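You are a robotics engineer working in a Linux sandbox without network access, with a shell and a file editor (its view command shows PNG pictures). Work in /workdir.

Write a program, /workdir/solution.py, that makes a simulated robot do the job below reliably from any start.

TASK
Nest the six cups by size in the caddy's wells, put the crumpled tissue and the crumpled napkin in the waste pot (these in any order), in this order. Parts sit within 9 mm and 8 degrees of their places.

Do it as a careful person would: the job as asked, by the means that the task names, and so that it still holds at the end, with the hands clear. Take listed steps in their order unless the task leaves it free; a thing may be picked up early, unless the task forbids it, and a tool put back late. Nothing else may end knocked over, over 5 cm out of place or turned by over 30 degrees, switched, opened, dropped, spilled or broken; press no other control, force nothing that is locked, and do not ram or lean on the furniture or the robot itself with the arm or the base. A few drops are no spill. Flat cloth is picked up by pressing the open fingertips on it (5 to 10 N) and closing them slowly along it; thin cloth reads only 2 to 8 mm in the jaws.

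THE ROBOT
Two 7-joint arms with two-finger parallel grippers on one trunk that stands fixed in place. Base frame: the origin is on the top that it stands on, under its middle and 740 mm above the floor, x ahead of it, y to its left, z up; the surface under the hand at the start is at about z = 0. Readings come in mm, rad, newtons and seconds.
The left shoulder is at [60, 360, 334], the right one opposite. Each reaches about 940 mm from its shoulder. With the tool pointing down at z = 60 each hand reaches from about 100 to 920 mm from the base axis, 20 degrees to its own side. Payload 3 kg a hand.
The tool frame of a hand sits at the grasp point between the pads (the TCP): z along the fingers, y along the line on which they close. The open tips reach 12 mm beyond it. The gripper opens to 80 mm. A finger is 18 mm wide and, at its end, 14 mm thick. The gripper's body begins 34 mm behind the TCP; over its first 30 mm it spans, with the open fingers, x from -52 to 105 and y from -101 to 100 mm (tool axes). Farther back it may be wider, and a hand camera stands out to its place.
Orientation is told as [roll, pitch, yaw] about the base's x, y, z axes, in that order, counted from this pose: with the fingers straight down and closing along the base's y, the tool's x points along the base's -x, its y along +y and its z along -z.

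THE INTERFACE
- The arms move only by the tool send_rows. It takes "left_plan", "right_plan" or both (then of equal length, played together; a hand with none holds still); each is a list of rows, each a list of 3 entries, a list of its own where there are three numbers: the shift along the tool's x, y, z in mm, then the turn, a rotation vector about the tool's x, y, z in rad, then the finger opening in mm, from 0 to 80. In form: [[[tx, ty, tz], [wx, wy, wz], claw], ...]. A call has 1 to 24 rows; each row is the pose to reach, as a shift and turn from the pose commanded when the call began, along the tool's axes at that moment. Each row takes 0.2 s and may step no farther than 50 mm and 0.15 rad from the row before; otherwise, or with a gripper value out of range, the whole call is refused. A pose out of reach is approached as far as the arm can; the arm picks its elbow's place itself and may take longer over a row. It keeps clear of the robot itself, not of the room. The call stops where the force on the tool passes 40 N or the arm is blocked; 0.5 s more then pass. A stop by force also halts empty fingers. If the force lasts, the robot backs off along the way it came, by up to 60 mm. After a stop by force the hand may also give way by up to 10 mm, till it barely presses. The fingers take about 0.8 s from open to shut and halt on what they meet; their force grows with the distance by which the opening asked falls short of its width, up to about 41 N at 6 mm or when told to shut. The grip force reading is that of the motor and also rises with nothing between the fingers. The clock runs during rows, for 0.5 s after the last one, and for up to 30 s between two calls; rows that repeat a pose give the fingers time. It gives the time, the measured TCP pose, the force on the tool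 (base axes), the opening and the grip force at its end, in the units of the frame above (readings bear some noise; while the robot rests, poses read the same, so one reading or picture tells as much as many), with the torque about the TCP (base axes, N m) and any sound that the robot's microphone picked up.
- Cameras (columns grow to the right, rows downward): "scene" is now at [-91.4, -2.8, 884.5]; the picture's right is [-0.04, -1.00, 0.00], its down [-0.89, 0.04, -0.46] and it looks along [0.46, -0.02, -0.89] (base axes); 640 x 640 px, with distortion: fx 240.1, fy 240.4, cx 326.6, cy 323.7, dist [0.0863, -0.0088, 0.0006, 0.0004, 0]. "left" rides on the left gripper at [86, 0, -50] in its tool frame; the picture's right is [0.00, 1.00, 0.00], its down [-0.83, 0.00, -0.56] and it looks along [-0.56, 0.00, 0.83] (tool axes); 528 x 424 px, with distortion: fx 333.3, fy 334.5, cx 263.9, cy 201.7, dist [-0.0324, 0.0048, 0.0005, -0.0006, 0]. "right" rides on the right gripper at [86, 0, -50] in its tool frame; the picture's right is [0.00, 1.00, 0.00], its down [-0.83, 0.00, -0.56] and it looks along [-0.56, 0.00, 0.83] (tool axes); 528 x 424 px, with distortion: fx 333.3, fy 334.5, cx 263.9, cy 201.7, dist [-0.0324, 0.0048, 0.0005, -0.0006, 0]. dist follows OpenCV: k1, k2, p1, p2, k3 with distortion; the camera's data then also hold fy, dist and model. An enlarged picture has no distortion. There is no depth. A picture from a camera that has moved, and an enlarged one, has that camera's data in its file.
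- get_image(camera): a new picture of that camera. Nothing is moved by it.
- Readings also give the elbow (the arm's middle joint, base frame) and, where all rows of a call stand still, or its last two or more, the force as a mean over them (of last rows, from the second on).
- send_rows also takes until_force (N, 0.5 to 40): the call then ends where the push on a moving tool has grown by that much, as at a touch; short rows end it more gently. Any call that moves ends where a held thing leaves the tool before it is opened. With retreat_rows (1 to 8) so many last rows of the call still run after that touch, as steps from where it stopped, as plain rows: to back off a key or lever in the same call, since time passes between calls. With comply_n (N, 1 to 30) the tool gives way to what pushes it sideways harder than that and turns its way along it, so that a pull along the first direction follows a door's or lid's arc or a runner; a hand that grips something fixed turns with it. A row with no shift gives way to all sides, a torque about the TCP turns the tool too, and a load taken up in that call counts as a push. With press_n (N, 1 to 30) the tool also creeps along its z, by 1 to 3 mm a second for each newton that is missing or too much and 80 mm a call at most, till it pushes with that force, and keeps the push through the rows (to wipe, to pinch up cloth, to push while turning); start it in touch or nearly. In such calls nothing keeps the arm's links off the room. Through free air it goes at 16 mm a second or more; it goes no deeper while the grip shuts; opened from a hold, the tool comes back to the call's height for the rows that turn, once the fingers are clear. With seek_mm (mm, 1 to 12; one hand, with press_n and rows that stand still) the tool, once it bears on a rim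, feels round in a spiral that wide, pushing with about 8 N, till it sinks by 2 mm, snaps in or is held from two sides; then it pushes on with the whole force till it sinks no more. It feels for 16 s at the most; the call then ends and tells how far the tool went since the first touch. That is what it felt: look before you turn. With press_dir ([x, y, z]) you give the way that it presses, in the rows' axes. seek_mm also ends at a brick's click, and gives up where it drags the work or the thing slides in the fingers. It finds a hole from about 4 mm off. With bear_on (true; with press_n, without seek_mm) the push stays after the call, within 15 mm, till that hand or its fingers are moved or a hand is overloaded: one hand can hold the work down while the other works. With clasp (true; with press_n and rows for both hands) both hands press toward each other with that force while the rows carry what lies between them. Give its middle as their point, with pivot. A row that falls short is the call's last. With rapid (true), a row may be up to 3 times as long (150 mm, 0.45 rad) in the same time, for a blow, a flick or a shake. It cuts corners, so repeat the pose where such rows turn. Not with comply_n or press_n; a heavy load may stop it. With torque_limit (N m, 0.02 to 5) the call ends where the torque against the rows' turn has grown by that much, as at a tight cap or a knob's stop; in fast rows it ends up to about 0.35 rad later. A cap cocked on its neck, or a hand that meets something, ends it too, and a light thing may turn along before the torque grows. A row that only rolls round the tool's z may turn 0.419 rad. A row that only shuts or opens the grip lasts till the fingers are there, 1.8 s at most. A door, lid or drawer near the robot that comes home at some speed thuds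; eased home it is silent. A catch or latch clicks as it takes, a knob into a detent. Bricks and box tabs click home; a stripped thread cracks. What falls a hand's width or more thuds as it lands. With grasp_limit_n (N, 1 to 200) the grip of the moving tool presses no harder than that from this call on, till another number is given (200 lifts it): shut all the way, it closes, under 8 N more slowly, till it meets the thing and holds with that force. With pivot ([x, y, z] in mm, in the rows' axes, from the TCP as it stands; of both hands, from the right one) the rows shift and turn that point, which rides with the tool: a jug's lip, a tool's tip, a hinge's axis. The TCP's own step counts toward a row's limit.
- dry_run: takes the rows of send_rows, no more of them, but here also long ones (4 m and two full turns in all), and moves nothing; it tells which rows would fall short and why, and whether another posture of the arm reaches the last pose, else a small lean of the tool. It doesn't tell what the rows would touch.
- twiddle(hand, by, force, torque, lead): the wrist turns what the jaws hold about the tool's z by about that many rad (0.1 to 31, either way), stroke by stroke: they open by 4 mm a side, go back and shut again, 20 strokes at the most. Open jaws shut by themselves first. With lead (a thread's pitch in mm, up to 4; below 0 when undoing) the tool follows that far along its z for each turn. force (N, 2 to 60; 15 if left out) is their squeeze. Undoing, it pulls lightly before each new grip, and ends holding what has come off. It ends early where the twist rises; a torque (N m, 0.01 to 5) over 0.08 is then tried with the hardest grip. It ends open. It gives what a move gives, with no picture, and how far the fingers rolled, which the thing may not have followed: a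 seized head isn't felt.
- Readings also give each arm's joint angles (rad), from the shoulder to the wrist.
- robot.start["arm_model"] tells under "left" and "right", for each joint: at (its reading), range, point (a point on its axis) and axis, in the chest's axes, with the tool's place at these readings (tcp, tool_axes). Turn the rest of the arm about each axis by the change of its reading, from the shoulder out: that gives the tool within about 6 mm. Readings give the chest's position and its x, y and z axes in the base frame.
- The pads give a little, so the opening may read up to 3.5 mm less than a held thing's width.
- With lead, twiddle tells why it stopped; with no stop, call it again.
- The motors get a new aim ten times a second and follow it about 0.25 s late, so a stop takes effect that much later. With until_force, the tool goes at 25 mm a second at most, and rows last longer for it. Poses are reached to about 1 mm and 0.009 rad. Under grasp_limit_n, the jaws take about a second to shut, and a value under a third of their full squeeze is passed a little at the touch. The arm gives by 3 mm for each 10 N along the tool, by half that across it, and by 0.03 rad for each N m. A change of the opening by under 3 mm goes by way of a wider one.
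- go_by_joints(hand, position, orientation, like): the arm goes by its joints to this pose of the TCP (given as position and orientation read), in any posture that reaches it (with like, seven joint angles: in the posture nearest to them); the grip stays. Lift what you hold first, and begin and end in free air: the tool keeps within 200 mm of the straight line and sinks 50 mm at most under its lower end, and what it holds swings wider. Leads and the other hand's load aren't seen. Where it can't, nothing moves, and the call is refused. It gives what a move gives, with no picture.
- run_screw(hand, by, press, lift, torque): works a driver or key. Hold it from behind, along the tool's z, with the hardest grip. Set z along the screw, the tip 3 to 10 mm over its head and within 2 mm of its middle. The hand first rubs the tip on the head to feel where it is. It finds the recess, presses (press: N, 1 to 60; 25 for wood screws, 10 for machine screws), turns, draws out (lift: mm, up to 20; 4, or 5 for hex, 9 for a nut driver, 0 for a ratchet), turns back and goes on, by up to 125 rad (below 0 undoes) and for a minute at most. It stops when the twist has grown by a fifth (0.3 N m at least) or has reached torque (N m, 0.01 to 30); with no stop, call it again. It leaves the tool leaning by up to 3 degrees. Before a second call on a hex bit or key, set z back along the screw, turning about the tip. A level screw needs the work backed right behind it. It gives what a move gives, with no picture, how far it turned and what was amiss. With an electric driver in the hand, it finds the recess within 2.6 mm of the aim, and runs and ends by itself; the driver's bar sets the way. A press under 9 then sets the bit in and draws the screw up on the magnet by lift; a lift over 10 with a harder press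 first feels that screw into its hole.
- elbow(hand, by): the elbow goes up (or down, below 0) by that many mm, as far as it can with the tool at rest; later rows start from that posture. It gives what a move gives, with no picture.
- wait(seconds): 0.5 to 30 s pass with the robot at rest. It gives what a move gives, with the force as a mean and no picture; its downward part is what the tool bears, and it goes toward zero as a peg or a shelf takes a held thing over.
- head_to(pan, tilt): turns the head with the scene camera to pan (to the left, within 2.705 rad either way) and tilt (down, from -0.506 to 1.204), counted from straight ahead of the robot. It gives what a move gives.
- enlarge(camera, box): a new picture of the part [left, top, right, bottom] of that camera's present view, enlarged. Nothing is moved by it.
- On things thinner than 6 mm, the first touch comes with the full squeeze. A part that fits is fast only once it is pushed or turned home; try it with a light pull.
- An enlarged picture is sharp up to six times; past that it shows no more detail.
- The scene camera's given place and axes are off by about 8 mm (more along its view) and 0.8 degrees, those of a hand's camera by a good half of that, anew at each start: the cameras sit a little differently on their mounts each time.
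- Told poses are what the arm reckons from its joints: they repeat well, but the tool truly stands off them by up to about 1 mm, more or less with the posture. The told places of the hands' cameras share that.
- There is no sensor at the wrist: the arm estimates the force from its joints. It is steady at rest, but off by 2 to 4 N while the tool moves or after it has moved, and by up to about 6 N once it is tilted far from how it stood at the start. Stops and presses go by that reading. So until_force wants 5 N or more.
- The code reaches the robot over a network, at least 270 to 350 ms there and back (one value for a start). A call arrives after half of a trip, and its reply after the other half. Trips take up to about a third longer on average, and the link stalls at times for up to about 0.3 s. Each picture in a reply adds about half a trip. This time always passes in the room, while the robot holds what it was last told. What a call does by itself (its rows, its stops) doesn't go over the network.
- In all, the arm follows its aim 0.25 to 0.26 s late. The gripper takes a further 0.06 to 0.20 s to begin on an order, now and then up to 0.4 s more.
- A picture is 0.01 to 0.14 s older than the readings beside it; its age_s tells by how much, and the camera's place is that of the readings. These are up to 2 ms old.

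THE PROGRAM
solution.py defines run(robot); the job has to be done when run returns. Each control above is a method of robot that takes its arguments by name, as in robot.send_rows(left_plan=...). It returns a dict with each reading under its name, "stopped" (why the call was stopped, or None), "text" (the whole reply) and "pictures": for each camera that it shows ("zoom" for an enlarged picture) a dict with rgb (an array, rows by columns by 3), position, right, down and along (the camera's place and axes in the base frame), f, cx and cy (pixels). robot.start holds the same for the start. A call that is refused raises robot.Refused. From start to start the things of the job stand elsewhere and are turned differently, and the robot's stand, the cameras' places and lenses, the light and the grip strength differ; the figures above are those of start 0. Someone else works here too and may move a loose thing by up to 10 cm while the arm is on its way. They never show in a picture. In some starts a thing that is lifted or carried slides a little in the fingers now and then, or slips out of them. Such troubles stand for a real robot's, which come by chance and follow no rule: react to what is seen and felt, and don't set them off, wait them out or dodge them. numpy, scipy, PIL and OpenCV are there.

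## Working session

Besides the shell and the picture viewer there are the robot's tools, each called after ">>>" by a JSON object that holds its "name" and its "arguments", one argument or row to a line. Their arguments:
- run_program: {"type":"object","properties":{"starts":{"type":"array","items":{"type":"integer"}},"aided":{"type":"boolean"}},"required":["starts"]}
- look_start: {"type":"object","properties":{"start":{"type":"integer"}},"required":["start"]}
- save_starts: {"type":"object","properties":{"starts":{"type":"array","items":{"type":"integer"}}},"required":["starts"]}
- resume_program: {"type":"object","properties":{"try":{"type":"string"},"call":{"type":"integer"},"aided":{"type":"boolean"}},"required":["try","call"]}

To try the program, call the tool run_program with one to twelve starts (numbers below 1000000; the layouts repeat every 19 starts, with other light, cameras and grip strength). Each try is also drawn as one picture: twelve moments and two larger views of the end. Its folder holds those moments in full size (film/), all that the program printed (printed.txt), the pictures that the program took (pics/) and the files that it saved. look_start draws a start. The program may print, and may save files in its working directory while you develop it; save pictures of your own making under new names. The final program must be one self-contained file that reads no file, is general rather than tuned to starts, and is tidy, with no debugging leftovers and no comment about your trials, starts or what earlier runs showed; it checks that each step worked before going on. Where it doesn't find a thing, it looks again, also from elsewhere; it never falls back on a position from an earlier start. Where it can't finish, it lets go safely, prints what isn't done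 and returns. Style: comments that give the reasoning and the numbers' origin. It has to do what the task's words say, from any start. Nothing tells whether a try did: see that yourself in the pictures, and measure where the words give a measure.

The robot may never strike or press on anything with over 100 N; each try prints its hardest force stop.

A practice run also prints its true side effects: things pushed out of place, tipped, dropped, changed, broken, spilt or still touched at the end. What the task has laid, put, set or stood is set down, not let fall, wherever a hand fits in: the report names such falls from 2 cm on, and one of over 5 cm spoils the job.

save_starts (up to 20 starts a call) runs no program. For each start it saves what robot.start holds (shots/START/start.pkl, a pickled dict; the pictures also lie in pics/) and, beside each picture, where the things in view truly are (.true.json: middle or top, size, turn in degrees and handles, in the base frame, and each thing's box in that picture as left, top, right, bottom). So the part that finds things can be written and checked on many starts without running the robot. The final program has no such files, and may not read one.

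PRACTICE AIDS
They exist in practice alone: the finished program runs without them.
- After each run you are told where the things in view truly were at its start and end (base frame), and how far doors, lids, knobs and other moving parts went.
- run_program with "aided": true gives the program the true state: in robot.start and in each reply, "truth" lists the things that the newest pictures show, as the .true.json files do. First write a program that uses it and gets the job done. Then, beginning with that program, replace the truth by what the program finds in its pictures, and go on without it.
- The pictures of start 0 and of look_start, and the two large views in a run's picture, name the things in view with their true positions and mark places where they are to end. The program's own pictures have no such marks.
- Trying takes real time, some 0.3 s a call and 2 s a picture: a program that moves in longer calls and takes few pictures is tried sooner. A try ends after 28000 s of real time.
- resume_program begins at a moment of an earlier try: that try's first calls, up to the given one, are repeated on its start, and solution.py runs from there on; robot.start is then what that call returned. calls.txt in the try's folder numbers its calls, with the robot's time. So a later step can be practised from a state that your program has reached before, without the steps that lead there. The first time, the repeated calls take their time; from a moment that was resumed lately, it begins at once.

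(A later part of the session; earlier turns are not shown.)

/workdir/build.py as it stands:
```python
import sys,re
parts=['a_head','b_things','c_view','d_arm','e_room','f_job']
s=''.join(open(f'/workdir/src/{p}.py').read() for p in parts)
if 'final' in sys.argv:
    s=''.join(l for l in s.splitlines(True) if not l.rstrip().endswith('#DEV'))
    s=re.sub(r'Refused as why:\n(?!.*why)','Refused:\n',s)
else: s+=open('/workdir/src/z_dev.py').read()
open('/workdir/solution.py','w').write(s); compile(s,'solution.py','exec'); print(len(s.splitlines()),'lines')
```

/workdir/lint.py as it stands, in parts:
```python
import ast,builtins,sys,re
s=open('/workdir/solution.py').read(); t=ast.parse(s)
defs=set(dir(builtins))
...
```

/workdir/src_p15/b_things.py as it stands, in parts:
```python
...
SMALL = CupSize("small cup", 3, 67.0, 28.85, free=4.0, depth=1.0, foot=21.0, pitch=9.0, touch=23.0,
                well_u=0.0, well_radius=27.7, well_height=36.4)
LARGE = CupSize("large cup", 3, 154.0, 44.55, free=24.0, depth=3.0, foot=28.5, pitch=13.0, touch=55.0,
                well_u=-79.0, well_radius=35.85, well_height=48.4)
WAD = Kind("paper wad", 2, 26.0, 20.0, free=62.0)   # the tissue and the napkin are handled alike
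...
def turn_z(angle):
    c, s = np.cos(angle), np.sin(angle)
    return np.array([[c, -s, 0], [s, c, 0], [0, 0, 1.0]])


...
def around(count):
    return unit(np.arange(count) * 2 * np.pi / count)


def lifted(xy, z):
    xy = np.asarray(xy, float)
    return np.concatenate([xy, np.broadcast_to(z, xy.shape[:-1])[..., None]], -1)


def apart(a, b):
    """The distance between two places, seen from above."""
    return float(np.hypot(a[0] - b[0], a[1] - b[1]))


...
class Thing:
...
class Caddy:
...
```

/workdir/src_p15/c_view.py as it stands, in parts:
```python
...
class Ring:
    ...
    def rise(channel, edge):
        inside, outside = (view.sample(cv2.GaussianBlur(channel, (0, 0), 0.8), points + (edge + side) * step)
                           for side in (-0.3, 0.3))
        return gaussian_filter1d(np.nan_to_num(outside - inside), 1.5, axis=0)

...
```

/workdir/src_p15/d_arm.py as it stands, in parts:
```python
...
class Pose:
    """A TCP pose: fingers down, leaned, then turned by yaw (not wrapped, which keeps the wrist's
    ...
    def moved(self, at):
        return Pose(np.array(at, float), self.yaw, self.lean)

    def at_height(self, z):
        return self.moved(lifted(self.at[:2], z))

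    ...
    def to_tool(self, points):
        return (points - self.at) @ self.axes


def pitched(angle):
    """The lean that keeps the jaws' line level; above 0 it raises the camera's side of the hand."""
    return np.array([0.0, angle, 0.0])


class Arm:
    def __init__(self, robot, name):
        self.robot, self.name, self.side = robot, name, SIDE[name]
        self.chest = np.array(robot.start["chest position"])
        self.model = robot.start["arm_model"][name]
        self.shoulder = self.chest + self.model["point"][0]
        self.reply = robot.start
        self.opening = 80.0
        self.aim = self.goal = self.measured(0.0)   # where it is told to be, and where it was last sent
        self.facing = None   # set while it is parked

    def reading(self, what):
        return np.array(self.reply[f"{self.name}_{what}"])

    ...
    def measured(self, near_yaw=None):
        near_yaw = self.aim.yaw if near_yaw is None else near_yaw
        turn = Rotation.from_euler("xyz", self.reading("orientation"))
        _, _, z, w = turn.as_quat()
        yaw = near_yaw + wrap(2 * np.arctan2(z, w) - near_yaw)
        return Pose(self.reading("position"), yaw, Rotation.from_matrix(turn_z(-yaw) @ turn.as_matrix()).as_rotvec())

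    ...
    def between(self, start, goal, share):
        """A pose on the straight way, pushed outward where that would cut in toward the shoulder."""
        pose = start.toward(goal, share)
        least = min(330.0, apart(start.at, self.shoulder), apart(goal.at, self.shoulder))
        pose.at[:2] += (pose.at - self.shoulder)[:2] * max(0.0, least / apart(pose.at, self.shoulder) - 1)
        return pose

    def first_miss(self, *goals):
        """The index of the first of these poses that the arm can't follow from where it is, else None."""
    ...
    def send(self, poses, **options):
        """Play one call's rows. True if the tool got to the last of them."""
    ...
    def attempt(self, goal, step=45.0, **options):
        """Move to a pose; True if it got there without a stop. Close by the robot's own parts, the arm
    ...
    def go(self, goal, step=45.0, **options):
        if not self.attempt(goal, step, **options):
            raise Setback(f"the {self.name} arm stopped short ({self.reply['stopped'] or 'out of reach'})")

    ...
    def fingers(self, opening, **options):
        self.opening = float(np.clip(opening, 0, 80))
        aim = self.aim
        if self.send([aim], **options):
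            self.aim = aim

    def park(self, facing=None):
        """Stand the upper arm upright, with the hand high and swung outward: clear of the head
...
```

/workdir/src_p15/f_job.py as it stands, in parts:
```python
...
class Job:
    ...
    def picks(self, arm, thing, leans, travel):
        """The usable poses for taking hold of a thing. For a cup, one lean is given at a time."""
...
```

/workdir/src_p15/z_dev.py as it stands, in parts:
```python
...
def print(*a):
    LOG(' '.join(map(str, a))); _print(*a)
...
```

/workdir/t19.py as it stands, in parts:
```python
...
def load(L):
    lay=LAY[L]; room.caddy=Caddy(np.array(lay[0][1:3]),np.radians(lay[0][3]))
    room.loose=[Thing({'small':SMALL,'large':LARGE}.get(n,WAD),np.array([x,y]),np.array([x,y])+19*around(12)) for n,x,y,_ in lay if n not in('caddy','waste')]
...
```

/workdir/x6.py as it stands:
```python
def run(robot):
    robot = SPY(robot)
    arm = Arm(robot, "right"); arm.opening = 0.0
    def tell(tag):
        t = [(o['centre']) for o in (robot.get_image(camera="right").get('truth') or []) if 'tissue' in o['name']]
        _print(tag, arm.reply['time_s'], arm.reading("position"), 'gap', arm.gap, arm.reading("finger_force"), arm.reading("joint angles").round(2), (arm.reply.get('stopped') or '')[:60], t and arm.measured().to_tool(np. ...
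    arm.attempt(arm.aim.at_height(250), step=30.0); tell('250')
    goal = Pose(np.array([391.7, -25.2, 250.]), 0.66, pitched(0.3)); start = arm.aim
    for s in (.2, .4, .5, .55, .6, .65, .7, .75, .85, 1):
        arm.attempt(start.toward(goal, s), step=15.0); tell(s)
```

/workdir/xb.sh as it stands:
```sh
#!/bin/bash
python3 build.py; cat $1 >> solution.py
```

```bash
cd /workdir; python3 build.py; python3 - <<'E'
from PIL import Image
ims=[Image.open(f'runs/072_start30013/pics/{n}_right.png') for n in ('355','358','360','363','366','368')]
m=Image.new('RGB',(528*3,424*2))
for i,im in enumerate(ims): m.paste(im,(528*(i%3),424*(i//3)))
m.save('m.png')
E
```

```text
1562 lines
```

View /workdir/m.png

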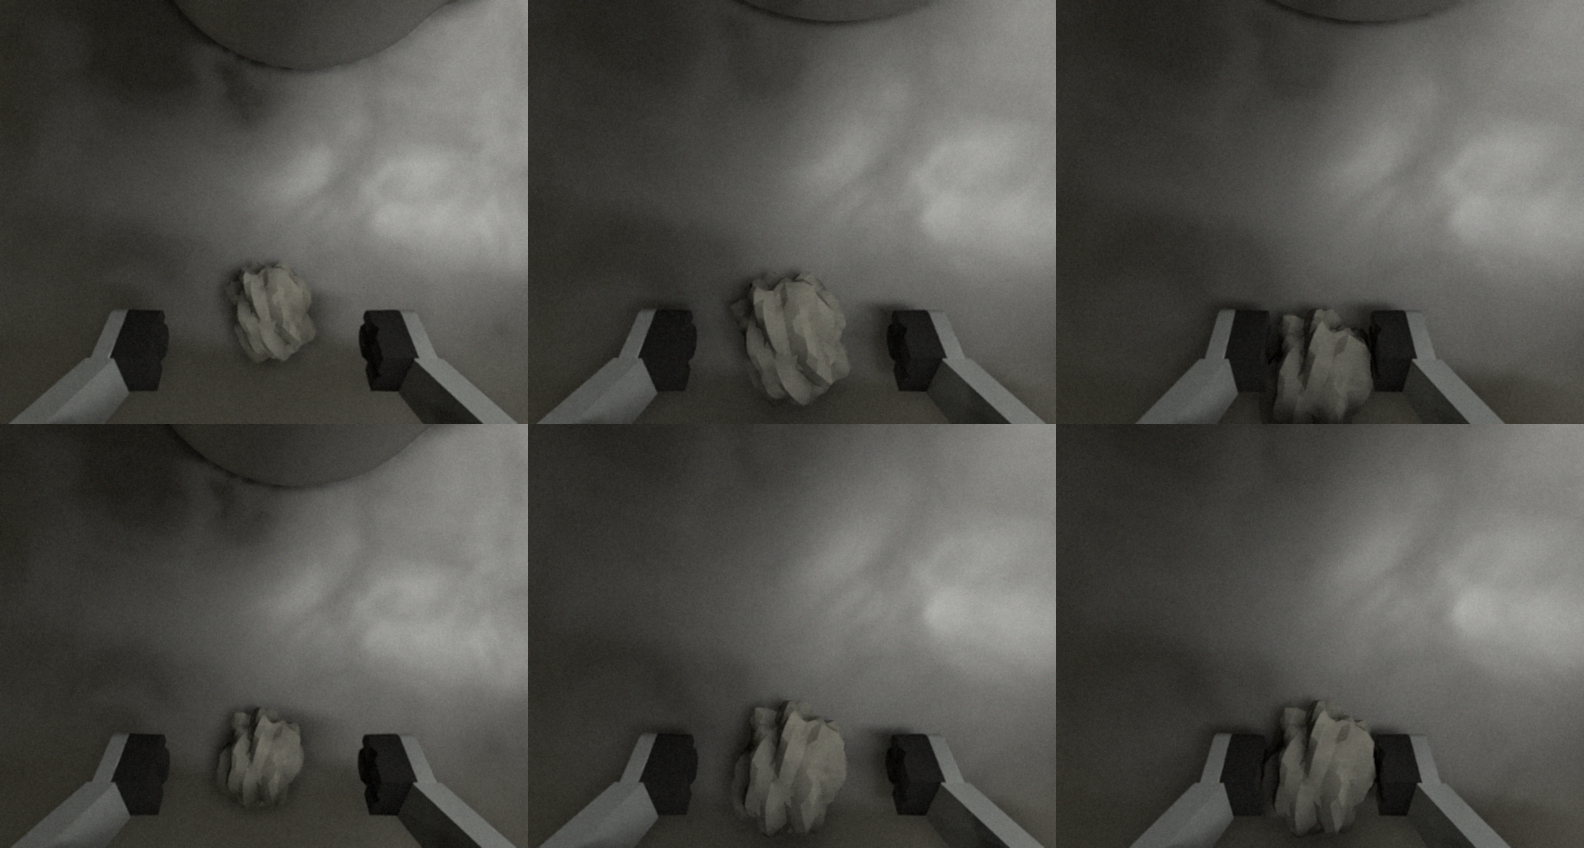

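```bash
cd /workdir; python3 - <<'E'
from PIL import Image
import json
P='runs/072_start30013/pics/'
ims=[Image.open(P+n+'.png') for n in ('346_zoom','379_zoom','400_right','403_right','406_right','412_right')]
m=Image.new('RGB',(528*3,470*2))
for i,im in enumerate(ims):
    im.thumbnail((528,470)); m.paste(im,(528*(i%3),470*(i//3)))
m.save('m.png')
for n in ('400_right','403_right','406_right','412_right'):
    j=json.load(open(P+n+'.json')); print(n,{k:j[k] for k in j if k in('position','along','time_s')})
E
sed -n 285,330p runs/072_start30013/calls.txt | tr '\n' ';'
```

```text
400_right {'position': [243.0, -464.0, 438.5], 'along': [0.0187, 0.2477, -0.9687]}
403_right {'position': [457.6, -355.4, 437.0], 'along': [0.1812, 0.1666, -0.9693]}
406_right {'position': [171.7, -198.0, 437.6], 'along': [0.145, 0.206, -0.9678]}
412_right {'position': [265.8, -443.0, 333.5], 'along': [0.1274, 0.0711, -0.9893]}
285 504.9 s dry_run;286 505.9 s send_rows;287 506.3 s get_image;288 513.1 s send_rows;289 513.4 s get_image;290 514.6 s send_rows;291 517.3 s send_rows;292 518.5 s send_rows;293 520.5 s send_rows;294 521.5 s send_rows;295 522.9 s send_rows;296 526.1 s send_rows;297 526.5 s get_image;298 530.1 s send_rows;299 534.5 s send_rows;300 535.9 s go_by_joints;301 536.2 s enlarge;302 536.7 s enlarge;303 539.5 s dry_run;304 539.9 s dry_run;305 543.5 s send_rows;306 543.8 s get_image;307 545.0 s dry_run;308 546.1 s send_rows;309 548.9 s send_rows;310 549.3 s get_image;311 550.5 s send_rows;312 552.7 s send_rows;313 553.0 s get_image;314 555.8 s send_rows;315 556.1 s get_image;316 557.7 s send_rows;317 559.4 s send_rows;318 559.7 s get_image;319 560.9 s send_rows;320 563.1 s send_rows;321 563.6 s get_image;322 566.2 s send_rows;323 566.5 s get_image;324 569.6 s send_rows;325 570.7 s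 send_rows;326 571.2 s dry_run;327 575.6 s send_rows;328 580.0 s send_rows;329 584.4 s send_rows;330 588.6 s send_rows;
```

View /workdir/m.png

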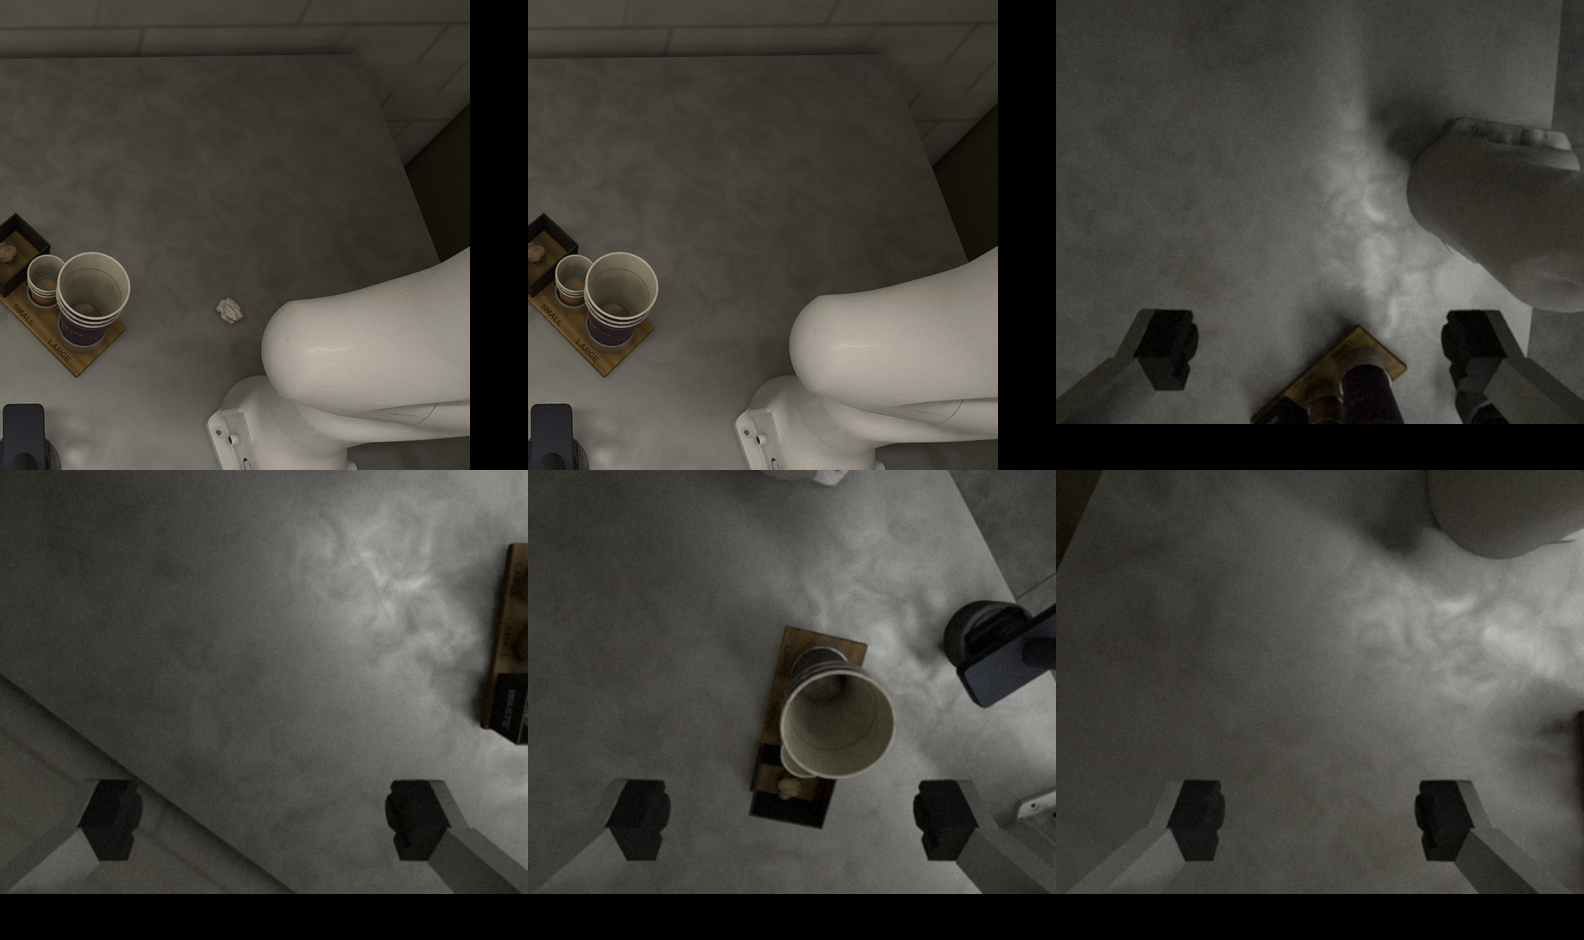

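```bash
cd /workdir; cat > solution.py <<'E'
def run(robot):
    s = robot.start
    print(s['text'])
    for i in range(4):
        for cam in ('right', 'scene'):
            r = robot.get_image(camera=cam)
            print(cam, r.get('time_s'), r.get('right_finger_gap'), [(o['name'], o['centre'], o.get('tilt')) for o in r.get('truth', []) if 'tissue' in o['name']])
E
```

```text
(no output)
```

>>> {"name": "resume_program", "arguments": {
  "try": "072_start30013",
  "call": 324,
  "aided": true
}}

```text
start 30013: the program ran to its end; ended at 574 s after 8 calls; force stops 0; side effects: wad on the floor; wad was dropped, not set down; picture: runs/073_start30013/film.png
truly, at the start (base frame, mm): cup caddy middle [260.0, -37.0, 35.0], turned 42.0 degrees; small used cup middle [182.0, -237.0, 34.0], turned 68.0 degrees; small used cup middle [600.0, 14.0, 34.0], turned 149.0 degrees; small used cup middle [478.0, 11.0, 34.0], turned -113.0 degrees; large used cup middle [195.0, 250.0, 78.0], turned 151.0 degrees; large used cup middle [346.0, 178.0, 78.0], turned -163.0 degrees; large used cup middle [363.0, -316.0, 78.0], turned 149.0 degrees; crumpled tissue middle [232.0, -329.0, 14.0], turned -153.0 degrees; waste pot top [319.0, 17.0, 14.0], turned 42.0 degrees; crumpled napkin middle [426.0, 335.0, 12.0], turned -103.0 degrees
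truly, at the end (base frame, mm): cup caddy middle [260.0, -38.0, 35.0], turned 42.0 degrees; small used cup middle [261.0, -39.0, 69.0], turned 72.0 degrees; small used cup middle [261.0, -39.0, 60.0], turned 144.0 degrees; small used cup middle [261.0, -39.0, 48.0], turned -116.0 degrees; large used cup middle [201.0, -91.0, 123.0], turned -179.0 degrees; large used cup middle [201.0, -91.0, 92.0], turned 139.0 degrees; large used cup middle [201.0, -91.0, 106.0], turned -166.0 degrees; waste pot top [320.0, 17.0, 14.0], turned 42.0 degrees; crumpled napkin middle [330.0, 24.0, 26.0], turned -110.0 degrees
time_s: 569.6
left_position: [531.7, 649.0, 533.8]
left_orientation: [0.002, -0.002, 0.822]
left_force: [-1.4, 1.2, 1.5]
left_moment: [-0.25, -0.2, 0.05]
left_finger_gap: 0.2
left_finger_force: 0.0
left_joint angles: [-0.456, 0.002, -0.093, 1.548, -0.002, 1.592, 0.272]
left_elbow: [131.0, 403.0, 650.0]
right_position: [244.0, -325.8, 241.7]
right_orientation: [0.003, 0.587, 0.267]
right_force: [0.4, -0.9, -0.8]
right_moment: [-0.12, 0.16, -0.12]
right_finger_gap: 19.2
right_finger_force: 0.1
right_joint angles: [0.155, -0.646, 0.061, 2.885, -0.002, 1.489, -0.072]
right_elbow: [-64.0, -374.0, 636.1]
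right joints allow a turn about the tool's z of: [2.793, -4.363]
chest position: [0.2, -0.2, 334.0]
chest axes: [[1.0, -0.0001, 0.0001], [0.0001, 1.0, 0.0001], [-0.0001, -0.0001, 1.0]]
head pan, tilt: [-0.002, 1.082]
stopped in row 10 (right hand): the held thing left the tool; the commanded pose is now the measured one
right None None [('crumpled tissue', [453.0, -569.0, 21.0], 64)]
scene None None [('crumpled tissue', [515.0, -714.0, 16.0], 95)]
right None None []
scene None None []
right None None []
scene None None []
right None None []
scene None None []
```

```bash
cd /workdir; cat > x18.py <<'E'

def run(robot):
    arm = Arm(robot, 'right'); arm.opening = 0.0
    def rep(tag):
        r = robot.get_image(camera='right')
        p = arm.measured()
        o = [o for o in r.get('truth', []) if 'tissue' in o['name']]
        _print(tag, 't', arm.reply['time_s'], 'at', p.at, 'gap', arm.gap, 'F', arm.reading('finger_force'), 'in tool', o and p.to_tool(np.array(o[0]['centre'])).round(1), o and (o[0]['yaw'], o[0]['tilt'], o[0].get('size')), arm.reply['stopped'])
    rep('start')
    for z in (40, 70, 100, 130, 160, 190, 220, 250):
        arm.attempt(arm.aim.at_height(z), step=30.0)
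        rep(z)
        if arm.slipped: break
E
./xb.sh x18.py; python3 - <<'E'
import re
s=open('/workdir/solution.py').read()
s=s.replace('self.model = robot.start["arm_model"][name]','self.model = robot.start["arm_model"][name]')
print('arm_model' in s)
E
```

```text
1562 lines
True
```

>>> {"name": "resume_program", "arguments": {
  "try": "072_start30013",
  "call": 322,
  "aided": true
}}

```text
start 30013: the program ran to its end; ended at 580 s after 15 calls; force stops 0; side effects: wad was dropped, not set down; picture: runs/074_start30013/film.png
truly, at the start (base frame, mm): cup caddy middle [260.0, -37.0, 35.0], turned 42.0 degrees; small used cup middle [182.0, -237.0, 34.0], turned 68.0 degrees; small used cup middle [600.0, 14.0, 34.0], turned 149.0 degrees; small used cup middle [478.0, 11.0, 34.0], turned -113.0 degrees; large used cup middle [195.0, 250.0, 78.0], turned 151.0 degrees; large used cup middle [346.0, 178.0, 78.0], turned -163.0 degrees; large used cup middle [363.0, -316.0, 78.0], turned 149.0 degrees; crumpled tissue middle [232.0, -329.0, 14.0], turned -153.0 degrees; waste pot top [319.0, 17.0, 14.0], turned 42.0 degrees; crumpled napkin middle [426.0, 335.0, 12.0], turned -103.0 degrees
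truly, at the end (base frame, mm): cup caddy middle [260.0, -38.0, 35.0], turned 42.0 degrees; small used cup middle [261.0, -39.0, 69.0], turned 72.0 degrees; small used cup middle [261.0, -39.0, 60.0], turned 144.0 degrees; small used cup middle [261.0, -39.0, 48.0], turned -116.0 degrees; large used cup middle [201.0, -91.0, 123.0], turned -179.0 degrees; large used cup middle [201.0, -91.0, 92.0], turned 139.0 degrees; large used cup middle [201.0, -91.0, 106.0], turned -166.0 degrees; crumpled tissue middle [192.0, -349.0, 15.0], turned 45.0 degrees; waste pot top [320.0, 17.0, 14.0], turned 42.0 degrees; crumpled napkin middle [330.0, 24.0, 26.0], turned -110.0 degrees
start t 566.2 at [ 245.  -325.7   17.3] gap 34.2 F 12.5 in tool [-1.  -0.   3.3] (172.0, 1, [41.0, 35.0, 27.0]) None
40 t 567.9 at [ 245.3 -326.4   40.1] gap 34.2 F 12.5 in tool [-0.6 -0.2  3.4] (172.0, 1, [41.0, 35.0, 27.0]) None
70 t 569.4 at [ 245.5 -325.6   69.8] gap 34.2 F 12.7 in tool [-0.9  0.   4. ] (172.0, 1, [41.0, 35.0, 27.0]) None
100 t 571.6 at [ 245.4 -326.1  100.1] gap 34.2 F 12.3 in tool [-1.5  0.2  2.8] (173.0, 0, [41.0, 35.0, 27.0]) None
130 t 573.0 at [ 245.  -326.1  130. ] gap 34.2 F 12.5 in tool [-0.9  0.4  3. ] (172.0, 0, [41.0, 35.0, 27.0]) None
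160 t 575.2 at [ 244.8 -326.1  159.9] gap 34.2 F 12.6 in tool [-1.   0.3  2.8] (173.0, 0, [41.0, 35.0, 27.0]) None
190 t 577.3 at [ 245.  -326.2  189.7] gap 34.2 F 12.3 in tool [-1.3  0.5  3.6] (173.0, 0, [41.0, 35.0, 27.0]) None
220 t 579.4 at [ 245.1 -325.5  211.6] gap 19.2 F 0.0 in tool [-59.7  -4.  198. ] (56.0, 166, [41.0, 35.0, 27.0]) stopped in row 4 (right hand): the held thing left the tool; the commanded pose is now the measured one
```

```bash
cd /workdir; cat > x18.py <<'E'

def run(robot):
    arm = Arm(robot, 'right')
    def rep(tag):
        r = robot.get_image(camera='right')
        p = arm.measured()
        o = [o for o in r.get('truth', []) if 'tissue' in o['name']]
        _print(tag, 't', arm.reply['time_s'], 'at', p.at, 'gap', arm.gap, 'F', arm.reading('finger_force'), 'in tool', o and p.to_tool(np.array(o[0]['centre'])).round(1), o and (o[0]['centre'], o[0]['yaw'], o[0]['tilt']), arm.reply['stopped'])
    arm.fingers(0.0, grasp_limit_n=FORCE)
    rep('start')
    for z in (150, 175, 200, 225, 250):
        arm.attempt(arm.aim.at_height(z), step=30.0)
        rep(z)
        if arm.slipped: break
    robot.wait(seconds=3)
    rep('end')
FORCE = 4.0
E
./xb.sh x18.py
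```

```text
1562 lines
```

>>> {"name": "resume_program", "arguments": {
  "try": "072_start30013",
  "call": 321,
  "aided": true
}}

```text
start 30013: the program ran to its end; ended at 580 s after 14 calls; force stops 0; side effects: wad is still touched; picture: runs/075_start30013/film.png
truly, at the start (base frame, mm): cup caddy middle [260.0, -37.0, 35.0], turned 42.0 degrees; small used cup middle [182.0, -237.0, 34.0], turned 68.0 degrees; small used cup middle [600.0, 14.0, 34.0], turned 149.0 degrees; small used cup middle [478.0, 11.0, 34.0], turned -113.0 degrees; large used cup middle [195.0, 250.0, 78.0], turned 151.0 degrees; large used cup middle [346.0, 178.0, 78.0], turned -163.0 degrees; large used cup middle [363.0, -316.0, 78.0], turned 149.0 degrees; crumpled tissue middle [232.0, -329.0, 14.0], turned -153.0 degrees; waste pot top [319.0, 17.0, 14.0], turned 42.0 degrees; crumpled napkin middle [426.0, 335.0, 12.0], turned -103.0 degrees
truly, at the end (base frame, mm): cup caddy middle [260.0, -38.0, 35.0], turned 42.0 degrees; small used cup middle [261.0, -39.0, 69.0], turned 72.0 degrees; small used cup middle [261.0, -39.0, 60.0], turned 144.0 degrees; small used cup middle [261.0, -39.0, 48.0], turned -116.0 degrees; large used cup middle [201.0, -91.0, 123.0], turned -179.0 degrees; large used cup middle [201.0, -91.0, 92.0], turned 139.0 degrees; large used cup middle [201.0, -91.0, 106.0], turned -166.0 degrees; crumpled tissue middle [244.0, -326.0, 246.0], turned 175.0 degrees; waste pot top [320.0, 17.0, 14.0], turned 42.0 degrees; crumpled napkin middle [330.0, 24.0, 26.0], turned -110.0 degrees
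start t 566.6 at [ 245.  -325.7   17.1] gap 34.8 F 4.1 in tool [-0.9 -0.   3.2] ([244.0, -326.0, 14.0], 173.0, 0) None
150 t 569.3 at [ 245.  -326.2  150.1] gap 34.8 F 4.1 in tool [-1.   0.5  3.1] ([244.0, -326.0, 147.0], 173.0, 0) None
175 t 570.8 at [ 245.2 -325.9  175.1] gap 34.8 F 3.7 in tool [-1.6 -0.   2.7] ([245.0, -326.0, 172.0], 173.0, 0) None
200 t 572.4 at [ 244.8 -326.   200.5] gap 34.8 F 3.7 in tool [-1.3  0.2  3.3] ([244.0, -326.0, 197.0], 173.0, 0) None
225 t 573.9 at [ 245.3 -325.4  225.1] gap 34.5 F 1.7 in tool [-1.4 -0.5  2.8] ([245.0, -326.0, 222.0], 175.0, 2) None
250 t 575.5 at [ 245.4 -325.5  249.8] gap 34.2 F 3.2 in tool [-0.9 -0.1  4. ] ([244.0, -326.0, 246.0], 175.0, 2) None
end t 575.5 at [ 245.4 -325.5  249.8] gap 34.2 F 3.2 in tool [-0.9 -0.1  4. ] ([244.0, -326.0, 246.0], 175.0, 2) None
```

```bash
cd /workdir; grep -nE "plan .* wad|wad gap|left the tool|pot gap|Setback" runs/068_start5534/log.txt | cut -c1-200 | head -12; grep -nE "plan .* wad|wad gap|left the tool|pot gap|Setback" runs/053_start224/log.txt | cut -c1-200 | head -22; sed -n 1,3p runs/068_start5534/calls.txt; python3 - <<'E'
import glob,re
rows=[]
for f in sorted(glob.glob('runs/05[3-9]*/log.txt')+glob.glob('runs/06*/log.txt')+glob.glob('runs/070*/log.txt')):
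    g=None;lean=None
    for l in open(f):
        m=re.search(r'plan \w+ paper wad.*?lean (-?[\d.]+)',l)
        if m and g is None: lean=float(m[1])
        m=re.search(r'#(\d+) wad gap ([\d.]+) alike ([\d.]+)',l)
        if m and float(m[3])>0.55: g=float(m[2]); n=m[1]
        m=re.search(r'pot gap ([\d.]+)',l)
        if m and g:
            if abs(float(m[1])-g)>0.55: rows.append((f.split('/')[1],n,lean,g,float(m[1])))
            g=None
for r in rows: print(r)
E
```

```text
38: 186.8 #83 Setback: the small cup is no longer where it was.
184: 564.3 #288 plan left paper wad at [214. 266.] cost 27.9 pick yaw -0.00 lean 0.60 room 23 place yaw 0.07 lean [-0. -0.] z 48 room 11 refusals 3 spot None
188: 569.1 #293 plan left paper wad at [214. 266.] cost 26.6 pick yaw -0.79 lean 0.60 room 23 place yaw 0.07 lean [-0. -0.] z 48 room 11 refusals 2 spot None
190: 582.7 #301 wad gap 38.0 alike 0.91 
191: 590.3 #303 STOP send_rows stopped in row 15 (left hand): the held thing left the tool; the commanded pose is now the measured one
193: 590.3 #303 short left goal [ 90.8 -89.1 250. ] now [109.9 -32.4 249.9]: stopped in row 15 (left hand): the held thing left the tool; the commanded pose is now the measured one
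194: 590.3 #303 move setback: the left arm stopped short (stopped in row 15 (left hand): the held thing left the tool; the commanded pose is now the measured one)
195: 592.8 #305 plan left paper wad at [214. 268.] cost 3.4 pick yaw -0.07 lean 0.10 room 107 place yaw 0.79 lean [0.  0.3] z 17 room 39 refusals 0 spot [440.   0.]
196: 596.5 #306 Setback: the left arm stopped short (stopped in row 15 (left hand): the held thing left the tool; the commanded pose is now the measured one).
220: 737.7 #381 plan right paper wad at [ 209. -264.] cost 29.1 pick yaw -0.26 lean 0.60 room 12 place yaw 3.21 lean [0.  0.2] z 53 room 13 refusals 1 spot None
222: 742.1 #384 plan right paper wad at [ 210. -267.] cost 26.9 pick yaw -0.26 lean 0.60 room 15 place yaw 3.21 lean [0.  0.2] z 53 room 13 refusals 0 spot None
224: 754.5 #392 wad gap 33.0 alike 0.94 
143: 459.4 #220 plan left paper wad at [318. 447.] cost 10.7 pick yaw -0.00 lean 0.45 room 33 place yaw -2.79 lean [-0.  -0.1] z 48 room 10 refusals 0 spot None
145: 467.2 #223 plan left paper wad at [320. 448.] cost 8.2 pick yaw 0.00 lean 0.45 room 33 place yaw -2.79 lean [-0.  -0.1] z 48 room 10 refusals 0 spot None
147: 479.4 #231 wad gap 34.5 alike 0.87 
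149: 491.8 #236 plan left paper wad at [322. 448.] cost 6.1 pick yaw -2.78 lean -0.10 room 128 place yaw -2.80 lean [-0.  -0.1] z 48 room 10 refusals 0 spot None
151: 502.2 #242 pot gap 34.3 z 48.9 short 0.1
163: 529.0 #263 plan right paper wad at [ 191. -264.] cost 31.2 pick yaw 0.26 lean 0.60 room 13 place yaw 0.36 lean [0.  0.3] z 57 room 10 refusals 8 spot None
169: 536.0 #270 plan right paper wad at [ 192. -269.] cost 25.6 pick yaw 0.26 lean 0.60 room 18 place yaw 0.36 lean [0.  0.3] z 57 room 10 refusals 4 spot None
171: 550.3 #278 wad gap 39.1 alike 0.97 
172: 552.5 #279 STOP send_rows stopped in row 3 (right hand): the held thing left the tool; the commanded pose is now the measured one
173: 552.5 #279 short right goal [ 195.3 -263.9  250. ] now [ 197.9 -264.3   47.4]: stopped in row 3 (right hand): the held thing left the tool; the commanded pose is now the measured one
174: 552.5 #279 carry setback: the right arm stopped short (stopped in row 3 (right hand): the held thing left the tool; the commanded pose is now the measured one)
175: 555.8 #281 plan right paper wad at [ 195. -264.] cost 10.8 pick yaw 0.25 lean 0.59 room 100 place yaw 0.00 lean [0.  0.6] z 17 room 23 refusals 0 spot [ 195. -264.]
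176: 558.1 #282 Setback: the right arm stopped short (stopped in row 3 (right hand): the held thing left the tool; the commanded pose is now the measured one).
181: 571.4 #290 plan right paper wad at [ 206. -265.] cost 16.5 pick yaw 0.00 lean 0.60 room 23 place yaw 0.36 lean [0.  0.3] z 57 room 10 refusals 2 spot None
184: 576.0 #294 plan right paper wad at [ 208. -268.] cost 13.7 pick yaw 0.00 lean 0.60 room 23 place yaw 0.36 lean [0.  0.3] z 57 room 10 refusals 1 spot None
186: 589.0 #302 wad gap 32.0 alike 0.17 
188: 599.9 #310 wad gap 32.4 alike 0.95 
190: 606.5 #314 plan right paper wad at [ 203. -268.] cost 6.1 pick yaw 0.36 lean 0.30 room 128 place yaw 0.34 lean [0.  0.3] z 57 room 10 refusals 0 spot None
192: 616.7 #320 pot gap 32.4 z 57.2 short 0.4
1 3.9 s send_rows
2 5.7 s go_by_joints
3 8.5 s send_rows
('054_start301', '358', 0.45, 39.2, 38.3)
('059_start313', '225', 0.3, 35.0, 34.2)
('059_start313', '260', -0.15, 32.7, 31.4)
('063_start406', '305', 0.0, 33.0, 32.2)
('063_start408', '262', 0.3, 39.8, 38.9)
('063_start409', '226', 0.15, 34.6, 32.7)
('067_start529', '304', 0.3, 35.6, 33.5)
('067_start529', '338', 0.45, 39.1, 38.4)
('068_start10543', '329', 0.15, 32.9, 32.2)
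('070_start20008', '280', 0.45, 34.8, 34.2)
('070_start20010', '265', 0.45, 34.2, 31.0)
('070_start20013', '227', 0.15, 32.8, 32.0)
```

```bash
cd /workdir; awk '$2>570 && $2<597' runs/068_start5534/calls.txt; awk '$2>540 && $2<556' runs/053_start224/calls.txt; sed -n 184,194p runs/068_start5534/log.txt | cut -c1-250
cat > x19.py <<'E'

def run(robot):
    arm = Arm(robot, ARM)
    def rep(tag):
        r = robot.get_image(camera=ARM)
        p = arm.measured()
        o = sorted([o for o in r.get('truth', []) if 'crumpled' in o['name']], key=lambda o: apart(o['centre'], p.at))
        _print(tag, 't', arm.reply['time_s'], 'at', p.at, 'gap', arm.gap, 'F', arm.reading('finger_force'), 'in tool', o and p.to_tool(np.array(o[0]['centre'])).round(1), o and (o[0]['centre'], round(o[0]['yaw'] - np.degrees(p.yaw)), o[0]['tilt']), arm.reply['stopped'])
    arm.fingers(0.0, grasp_limit_n=FORCE)
    rep('start')
    arm.attempt(arm.aim.at_height(250), step=30.0)
    rep('up')
    if GOAL and not arm.slipped:
        arm.attempt(GOAL, step=35.0)
        rep('over')
    robot.wait(seconds=3)
    rep('end')
FORCE = 4.0
ARM = 'left'
GOAL = Pose(np.array([90.8, -89.1, 250.]), 0.07, np.zeros(3))
E
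./xb.sh x19.py
```

```text
291 570.4 s dry_run
292 570.7 s dry_run
293 571.0 s dry_run
294 573.4 s send_rows
295 576.2 s send_rows
296 576.5 s get_image
297 577.8 s send_rows
298 580.0 s send_rows
299 580.3 s get_image
300 582.7 s send_rows
301 583.0 s get_image
302 586.0 s send_rows
303 590.3 s send_rows
304 592.8 s go_by_joints
305 593.1 s dry_run
306 596.5 s send_rows
271 540.2 s send_rows
272 543.4 s send_rows
273 543.7 s get_image
274 545.0 s send_rows
275 547.3 s send_rows
276 547.7 s get_image
277 550.3 s send_rows
278 550.7 s get_image
279 552.5 s send_rows
280 555.8 s send_rows
 564.3 #288 plan left paper wad at [214. 266.] cost 27.9 pick yaw -0.00 lean 0.60 room 23 place yaw 0.07 lean [-0. -0.] z 48 room 11 refusals 3 spot None
 569.1 #290 seen paper wad [214.5 266. ] err None
 569.1 #291 dry left of 7: left hand would fall short: row 3, 5, 7 (row 3: the arm would meet the robot's body; short by 55.0 mm and 0.0 rad; another posture of the arm reaches the last pose)
 569.1 #292 dry left of 6: left hand would fall short: row 6 (row 6: the arm would meet the robot's body; short by 173.0 mm and 0.0 rad; another posture of the arm reaches the last pose)
 569.1 #293 plan left paper wad at [214. 266.] cost 26.6 pick yaw -0.79 lean 0.60 room 23 place yaw 0.07 lean [-0. -0.] z 48 room 11 refusals 2 spot None
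 576.2 #296 seen paper wad [214.5 267.5] err None
 582.7 #301 wad gap 38.0 alike 0.91 
 590.3 #303 STOP send_rows stopped in row 15 (left hand): the held thing left the tool; the commanded pose is now the measured one
 590.3 #303 TEXT time_s: 590.3 left_position: [109.9, -32.4, 249.9] left_orientation: [0.009, 0.101, -0.07] left_force: [1.7, 0.5, 4.7] left_moment: [-0.08, 0.06, -0.01] left_finger_gap: 15.2 left_finger_force: 0.1 left_joint angles: [0.726, -0.415, 
 590.3 #303 short left goal [ 90.8 -89.1 250. ] now [109.9 -32.4 249.9]: stopped in row 15 (left hand): the held thing left the tool; the commanded pose is now the measured one
 590.3 #303 move setback: the left arm stopped short (stopped in row 15 (left hand): the held thing left the tool; the commanded pose is now the measured one)
1562 lines
```

>>> {"name": "resume_program", "arguments": {
  "try": "068_start5534",
  "call": 299,
  "aided": true
}}

```text
start 5534: the program ran to its end; ended at 596 s after 8 calls; force stops 0; side effects: wad was dropped, not set down; picture: runs/076_start5534/film.png
truly, at the start (base frame, mm): cup caddy middle [186.0, -82.0, 35.0], turned -176.0 degrees; small used cup middle [110.0, -220.0, 34.0], turned 123.0 degrees; small used cup middle [388.0, -30.0, 34.0], turned -132.0 degrees; small used cup middle [459.0, -134.0, 34.0], turned 111.0 degrees; large used cup middle [294.0, 131.0, 78.0], turned -64.0 degrees; large used cup middle [484.0, 158.0, 78.0], turned 151.0 degrees; large used cup middle [354.0, -257.0, 78.0], turned 164.0 degrees; crumpled tissue middle [210.0, -266.0, 14.0], turned 164.0 degrees; waste pot top [105.0, -87.0, 14.0], turned -176.0 degrees; crumpled napkin middle [215.0, 268.0, 12.0], turned 54.0 degrees
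truly, at the end (base frame, mm): cup caddy middle [186.0, -82.0, 35.0], turned -176.0 degrees; small used cup middle [185.0, -83.0, 68.0], turned -28.0 degrees; small used cup middle [185.0, -83.0, 48.0], turned -130.0 degrees; small used cup middle [185.0, -83.0, 59.0], turned 116.0 degrees; large used cup middle [264.0, -77.0, 117.0], turned -65.0 degrees; large used cup middle [264.0, -77.0, 92.0], turned 148.0 degrees; large used cup middle [264.0, -77.0, 105.0], turned 166.0 degrees; crumpled tissue middle [210.0, -266.0, 14.0], turned 164.0 degrees; waste pot top [105.0, -87.0, 14.0], turned -176.0 degrees; crumpled napkin middle [121.0, -12.0, 12.0], turned -178.0 degrees
start t 583.8 at [215.1 267.9  18. ] gap 38.4 F 5.0 in tool [-3.3 -0.   5. ] ([215.0, 268.0, 12.0], 99, 0) None
up t 587.1 at [215.  267.2 249.6] gap 38.4 F 5.3 in tool [-3.3 -0.1  4.6] ([215.0, 267.0, 244.0], 99, 0) None
over t 591.0 at [149.5  75.8 250.1] gap 30.4 F 0.1 in tool [-64.8 -95.3 225.5] ([118.0, -13.0, 15.0], -160, 12) stopped in row 10 (left hand): the held thing left the tool; the commanded pose is now the measured one
end t 591.0 at [149.5  75.8 250.1] gap 30.4 F 0.1 in tool [-68.1 -93.4 227.7] ([121.0, -12.0, 12.0], -159, 0) stopped in row 10 (left hand): the held thing left the tool; the commanded pose is now the measured one
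```

```bash
cd /workdir; python3 - <<'E'
s=open('x19.py').read()
s=s.replace("""        arm.attempt(GOAL, step=35.0)
        rep('over')
""","""        start = arm.aim
        for k in range(1, 17):
            arm.send([arm.between(start, GOAL, k / 16)])
            rep(k)
            if arm.slipped: break
""").replace("FORCE = 4.0","FORCE = 15.0")
s=s.replace("_print(tag, 't', arm.reply['time_s'], 'at', p.at,","_print(tag, 't', arm.reply['time_s'], 'at', p.at.round(),")
open('x20.py','w').write(s)
E
./xb.sh x20.py
```

```text
1562 lines
```

>>> {"name": "resume_program", "arguments": {
  "try": "068_start5534",
  "call": 299,
  "aided": true
}}

```text
start 5534: the program ran to its end; ended at 615 s after 38 calls; force stops 0; side effects: wad is still touched; picture: runs/077_start5534/film.png
truly, at the start (base frame, mm): cup caddy middle [186.0, -82.0, 35.0], turned -176.0 degrees; small used cup middle [110.0, -220.0, 34.0], turned 123.0 degrees; small used cup middle [388.0, -30.0, 34.0], turned -132.0 degrees; small used cup middle [459.0, -134.0, 34.0], turned 111.0 degrees; large used cup middle [294.0, 131.0, 78.0], turned -64.0 degrees; large used cup middle [484.0, 158.0, 78.0], turned 151.0 degrees; large used cup middle [354.0, -257.0, 78.0], turned 164.0 degrees; crumpled tissue middle [210.0, -266.0, 14.0], turned 164.0 degrees; waste pot top [105.0, -87.0, 14.0], turned -176.0 degrees; crumpled napkin middle [215.0, 268.0, 12.0], turned 54.0 degrees
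truly, at the end (base frame, mm): cup caddy middle [186.0, -82.0, 35.0], turned -176.0 degrees; small used cup middle [185.0, -83.0, 68.0], turned -28.0 degrees; small used cup middle [185.0, -83.0, 48.0], turned -130.0 degrees; small used cup middle [185.0, -83.0, 59.0], turned 116.0 degrees; large used cup middle [264.0, -77.0, 117.0], turned -64.0 degrees; large used cup middle [264.0, -77.0, 92.0], turned 148.0 degrees; large used cup middle [264.0, -77.0, 105.0], turned 166.0 degrees; crumpled tissue middle [210.0, -266.0, 14.0], turned 164.0 degrees; waste pot top [105.0, -87.0, 14.0], turned -176.0 degrees; crumpled napkin middle [94.0, -89.0, 246.0], turned 102.0 degrees
start t 582.7 at [215. 268.  18.] gap 38.0 F 15.8 in tool [-3.2  0.1  5.1] ([215.0, 268.0, 12.0], 99, 0) None
up t 585.9 at [215. 267. 249.] gap 38.0 F 15.4 in tool [-2.7  0.   4.5] ([215.0, 267.0, 244.0], 99, 0) None
1 t 587.4 at [208. 245. 249.] gap 38.0 F 15.2 in tool [-2.9  0.5  4.6] ([208.0, 245.0, 244.0], 99, 2) None
2 t 588.8 at [200. 223. 250.] gap 38.0 F 15.1 in tool [-3.4  0.9  4.3] ([201.0, 223.0, 245.0], 99, 5) None
3 t 590.3 at [192. 200. 250.] gap 38.0 F 15.0 in tool [-3.7  0.2  4.6] ([193.0, 200.0, 244.0], 99, 7) None
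4 t 591.8 at [184. 178. 250.] gap 38.0 F 14.9 in tool [-3.2  0.2  4.7] ([185.0, 178.0, 244.0], 99, 9) None
5 t 593.2 at [176. 156. 250.] gap 38.0 F 15.4 in tool [-3.2  0.2  4.8] ([177.0, 156.0, 244.0], 99, 11) None
6 t 594.7 at [169. 134. 250.] gap 38.0 F 15.1 in tool [-3.3 -0.2  4.8] ([170.0, 133.0, 244.0], 99, 13) None
7 t 596.1 at [161. 111. 249.] gap 38.0 F 15.1 in tool [-3.3  0.7  4.4] ([163.0, 111.0, 244.0], 99, 15) None
8 t 597.6 at [153.  89. 250.] gap 38.0 F 15.2 in tool [-3.4  0.5  4.9] ([155.0, 89.0, 244.0], 99, 17) None
9 t 599.1 at [145.  67. 250.] gap 38.0 F 15.0 in tool [-3.5  0.1  4.3] ([147.0, 66.0, 245.0], 98, 20) None
10 t 600.6 at [137.  44. 250.] gap 38.0 F 15.3 in tool [-2.9  0.5  5. ] ([139.0, 44.0, 244.0], 98, 22) None
11 t 602.1 at [129.  22. 249.] gap 38.0 F 15.2 in tool [-3.9  0.3  4.8] ([132.0, 22.0, 244.0], 98, 24) None
12 t 603.5 at [122.   0. 250.] gap 38.0 F 15.3 in tool [-3.3  0.2  4.8] ([125.0, 0.0, 245.0], 98, 26) None
13 t 605.1 at [114. -22. 250.] gap 38.0 F 14.8 in tool [-3.3  0.7  5. ] ([117.0, -22.0, 245.0], 98, 28) None
14 t 606.5 at [107. -44. 250.] gap 38.0 F 15.0 in tool [-2.8 -0.6  5.1] ([109.0, -45.0, 245.0], 98, 30) None
15 t 608.5 at [ 98. -67. 250.] gap 38.0 F 15.3 in tool [-3.1  0.9  4.9] ([101.0, -66.0, 245.0], 98, 32) None
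16 t 610.4 at [ 91. -90. 251.] gap 38.0 F 14.6 in tool [-3.1  0.6  4.7] ([94.0, -89.0, 246.0], 98, 35) None
end t 610.4 at [ 91. -90. 251.] gap 38.0 F 14.6 in tool [-3.1  0.6  4.7] ([94.0, -89.0, 246.0], 98, 35) None
```

```bash
cd /workdir; cat > x21.py <<'E'

def run(robot):
    import random, json
    job = Job(robot); room = job.room
    rnd = random.Random(int(robot.start['left_position'][0] * 10 + robot.start['right_position'][1] * 10))
    known = {}
    def truth(rep):
        for i, o in enumerate(rep.get('truth', [])):
            if 'crumpled' in o['name']: known[o['name']] = o
        return rep.get('truth', [])
    for arm in job.arms: arm.park()
    first = truth(robot.get_image(camera='scene')) 
    allt = robot.start['truth'] + first
    c = [o for o in allt if 'caddy' in o['name']][0]
    room.caddy = Caddy(np.array(c['centre'][:2], float), np.radians(c['yaw']))
    cups = []
    for o in allt:
        if 'used cup' in o['name'] and all(apart(o['centre'], t.at) > 20 for t in cups):
            cups.append(Thing(SMALL if 'small' in o['name'] else LARGE, np.array(o['centre'][:2], float)))
    for o in robot.start['truth']:
        if 'crumpled' in o['name']: known.setdefault(o['name'], o)
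    if len(cups) < 6: _print('only', len(cups), 'cups')
    out = []
    def thing_of(o):
        return Thing(WAD, np.array(o['centre'][:2], float), (around(24) * [20, 17]) @ turn_z(np.radians(o['yaw']))[:2, :2].T)
    def see(arm, name):
        t = [o for o in truth(robot.get_image(camera=arm.name)) if o['name'] == name]
        return t[0] if t else None
    last = None
    for cycle in range(18):
        force, lean, rel = rnd.choice((3.0, 6.0, 15.0)), rnd.choice((0.15, 0.6)), rnd.choice((0, 0, 45, 90))
        best = None
        for name, o in known.items():
            if abs(o['centre'][2] - 13) > 8: continue
            th = thing_of(o); room.loose = cups + [th]
            for arm in job.arms:
                if arm.side * th.at[1] < -80: continue
                for pose, cost in job.picks(arm, th, [pitched(lean)], 250.0).items():
                    d = abs((o['yaw'] - np.degrees(pose.yaw) + 90) % 180 - 90)
                    cost += abs(d - rel) / 3 - 3 * (arm is last)
                    if best is None or cost < best[0]: best = (cost, arm, name, pose)
        if best is None or best[0] > 25: continue
        _, arm, name, pose = best
        for other in job.arms:
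            if other is not arm: other.park()
        if arm.first_miss(pose.at_height(250), pose) is not None: continue
        last = arm
        try:
            arm.opening = 62.0
            arm.go(pose.at_height(250.0))
            ok = False
            for _ in range(3):
                o = see(arm, name)
                if o is None or apart(o['centre'], pose.at) > 40: break
                pose = pose.moved(lifted(o['centre'][:2], pose.at[2]))
                arm.go(pose.at_height(50.0)); arm.go(pose, step=20.0)
                arm.fingers(0.0, grasp_limit_n=force)
                o = see(arm, name)
                if o and apart(o['centre'], pose.at) < 3.5 and arm.gap > 28: ok = True; break
                arm.fingers(62.0); arm.go(pose.at_height(60.0))
            if not ok: arm.rise(250.0); continue
            def state(o): return [arm.gap, *arm.measured().to_tool(np.array(o['centre'])).round(1)[[0, 2]], round((o['yaw'] - np.degrees(arm.aim.yaw) + 90) % 180 - 90), o['tilt']]
            rec = dict(cycle=cycle, name=name[9:], force=force, lean=lean, t=arm.reply['time_s'], s0=state(o), ev=[], legs=0, lost=None)
            gap = arm.gap
            for leg in range(6):
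                arm.attempt(pose.at_height(250.0 if leg % 2 == 0 else 30.0), step=30.0)
                rec['legs'] += 1
                if arm.slipped or arm.gap < 20:
                    z = arm.measured().at[2]
                    arm.fingers(62.0); arm.rise(250.0); robot.wait(seconds=2); arm.park(); last = None
                    known.pop(name); truth(robot.get_image(camera='scene'))
                    rec['lost'] = (round(z), name in known and (round(apart(known[name]['centre'], pose.at)), known[name]['centre'][2]))
                    break
                if abs(arm.gap - gap) > 0.25 or leg == 5:
                    o = see(arm, name); gap = arm.gap
                    if o: rec['ev'].append((leg, state(o)))
            else:
                arm.attempt(pose.at_height(pose.at[2] + 2), step=20.0, until_force=7)
                arm.fingers(62.0); arm.go(pose.at_height(120.0)); see(arm, name); arm.rise(250.0)
            out.append(rec); json.dump(out, open('out.json', 'w'), default=float)
        except Setback as why:
            arm.fingers(62.0); arm.rise(250.0)
    _print(len(out), 'cycles', sum(r['lost'] is not None for r in out), 'lost')
E
./xb.sh x21.py
```

```text
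1562 lines
```

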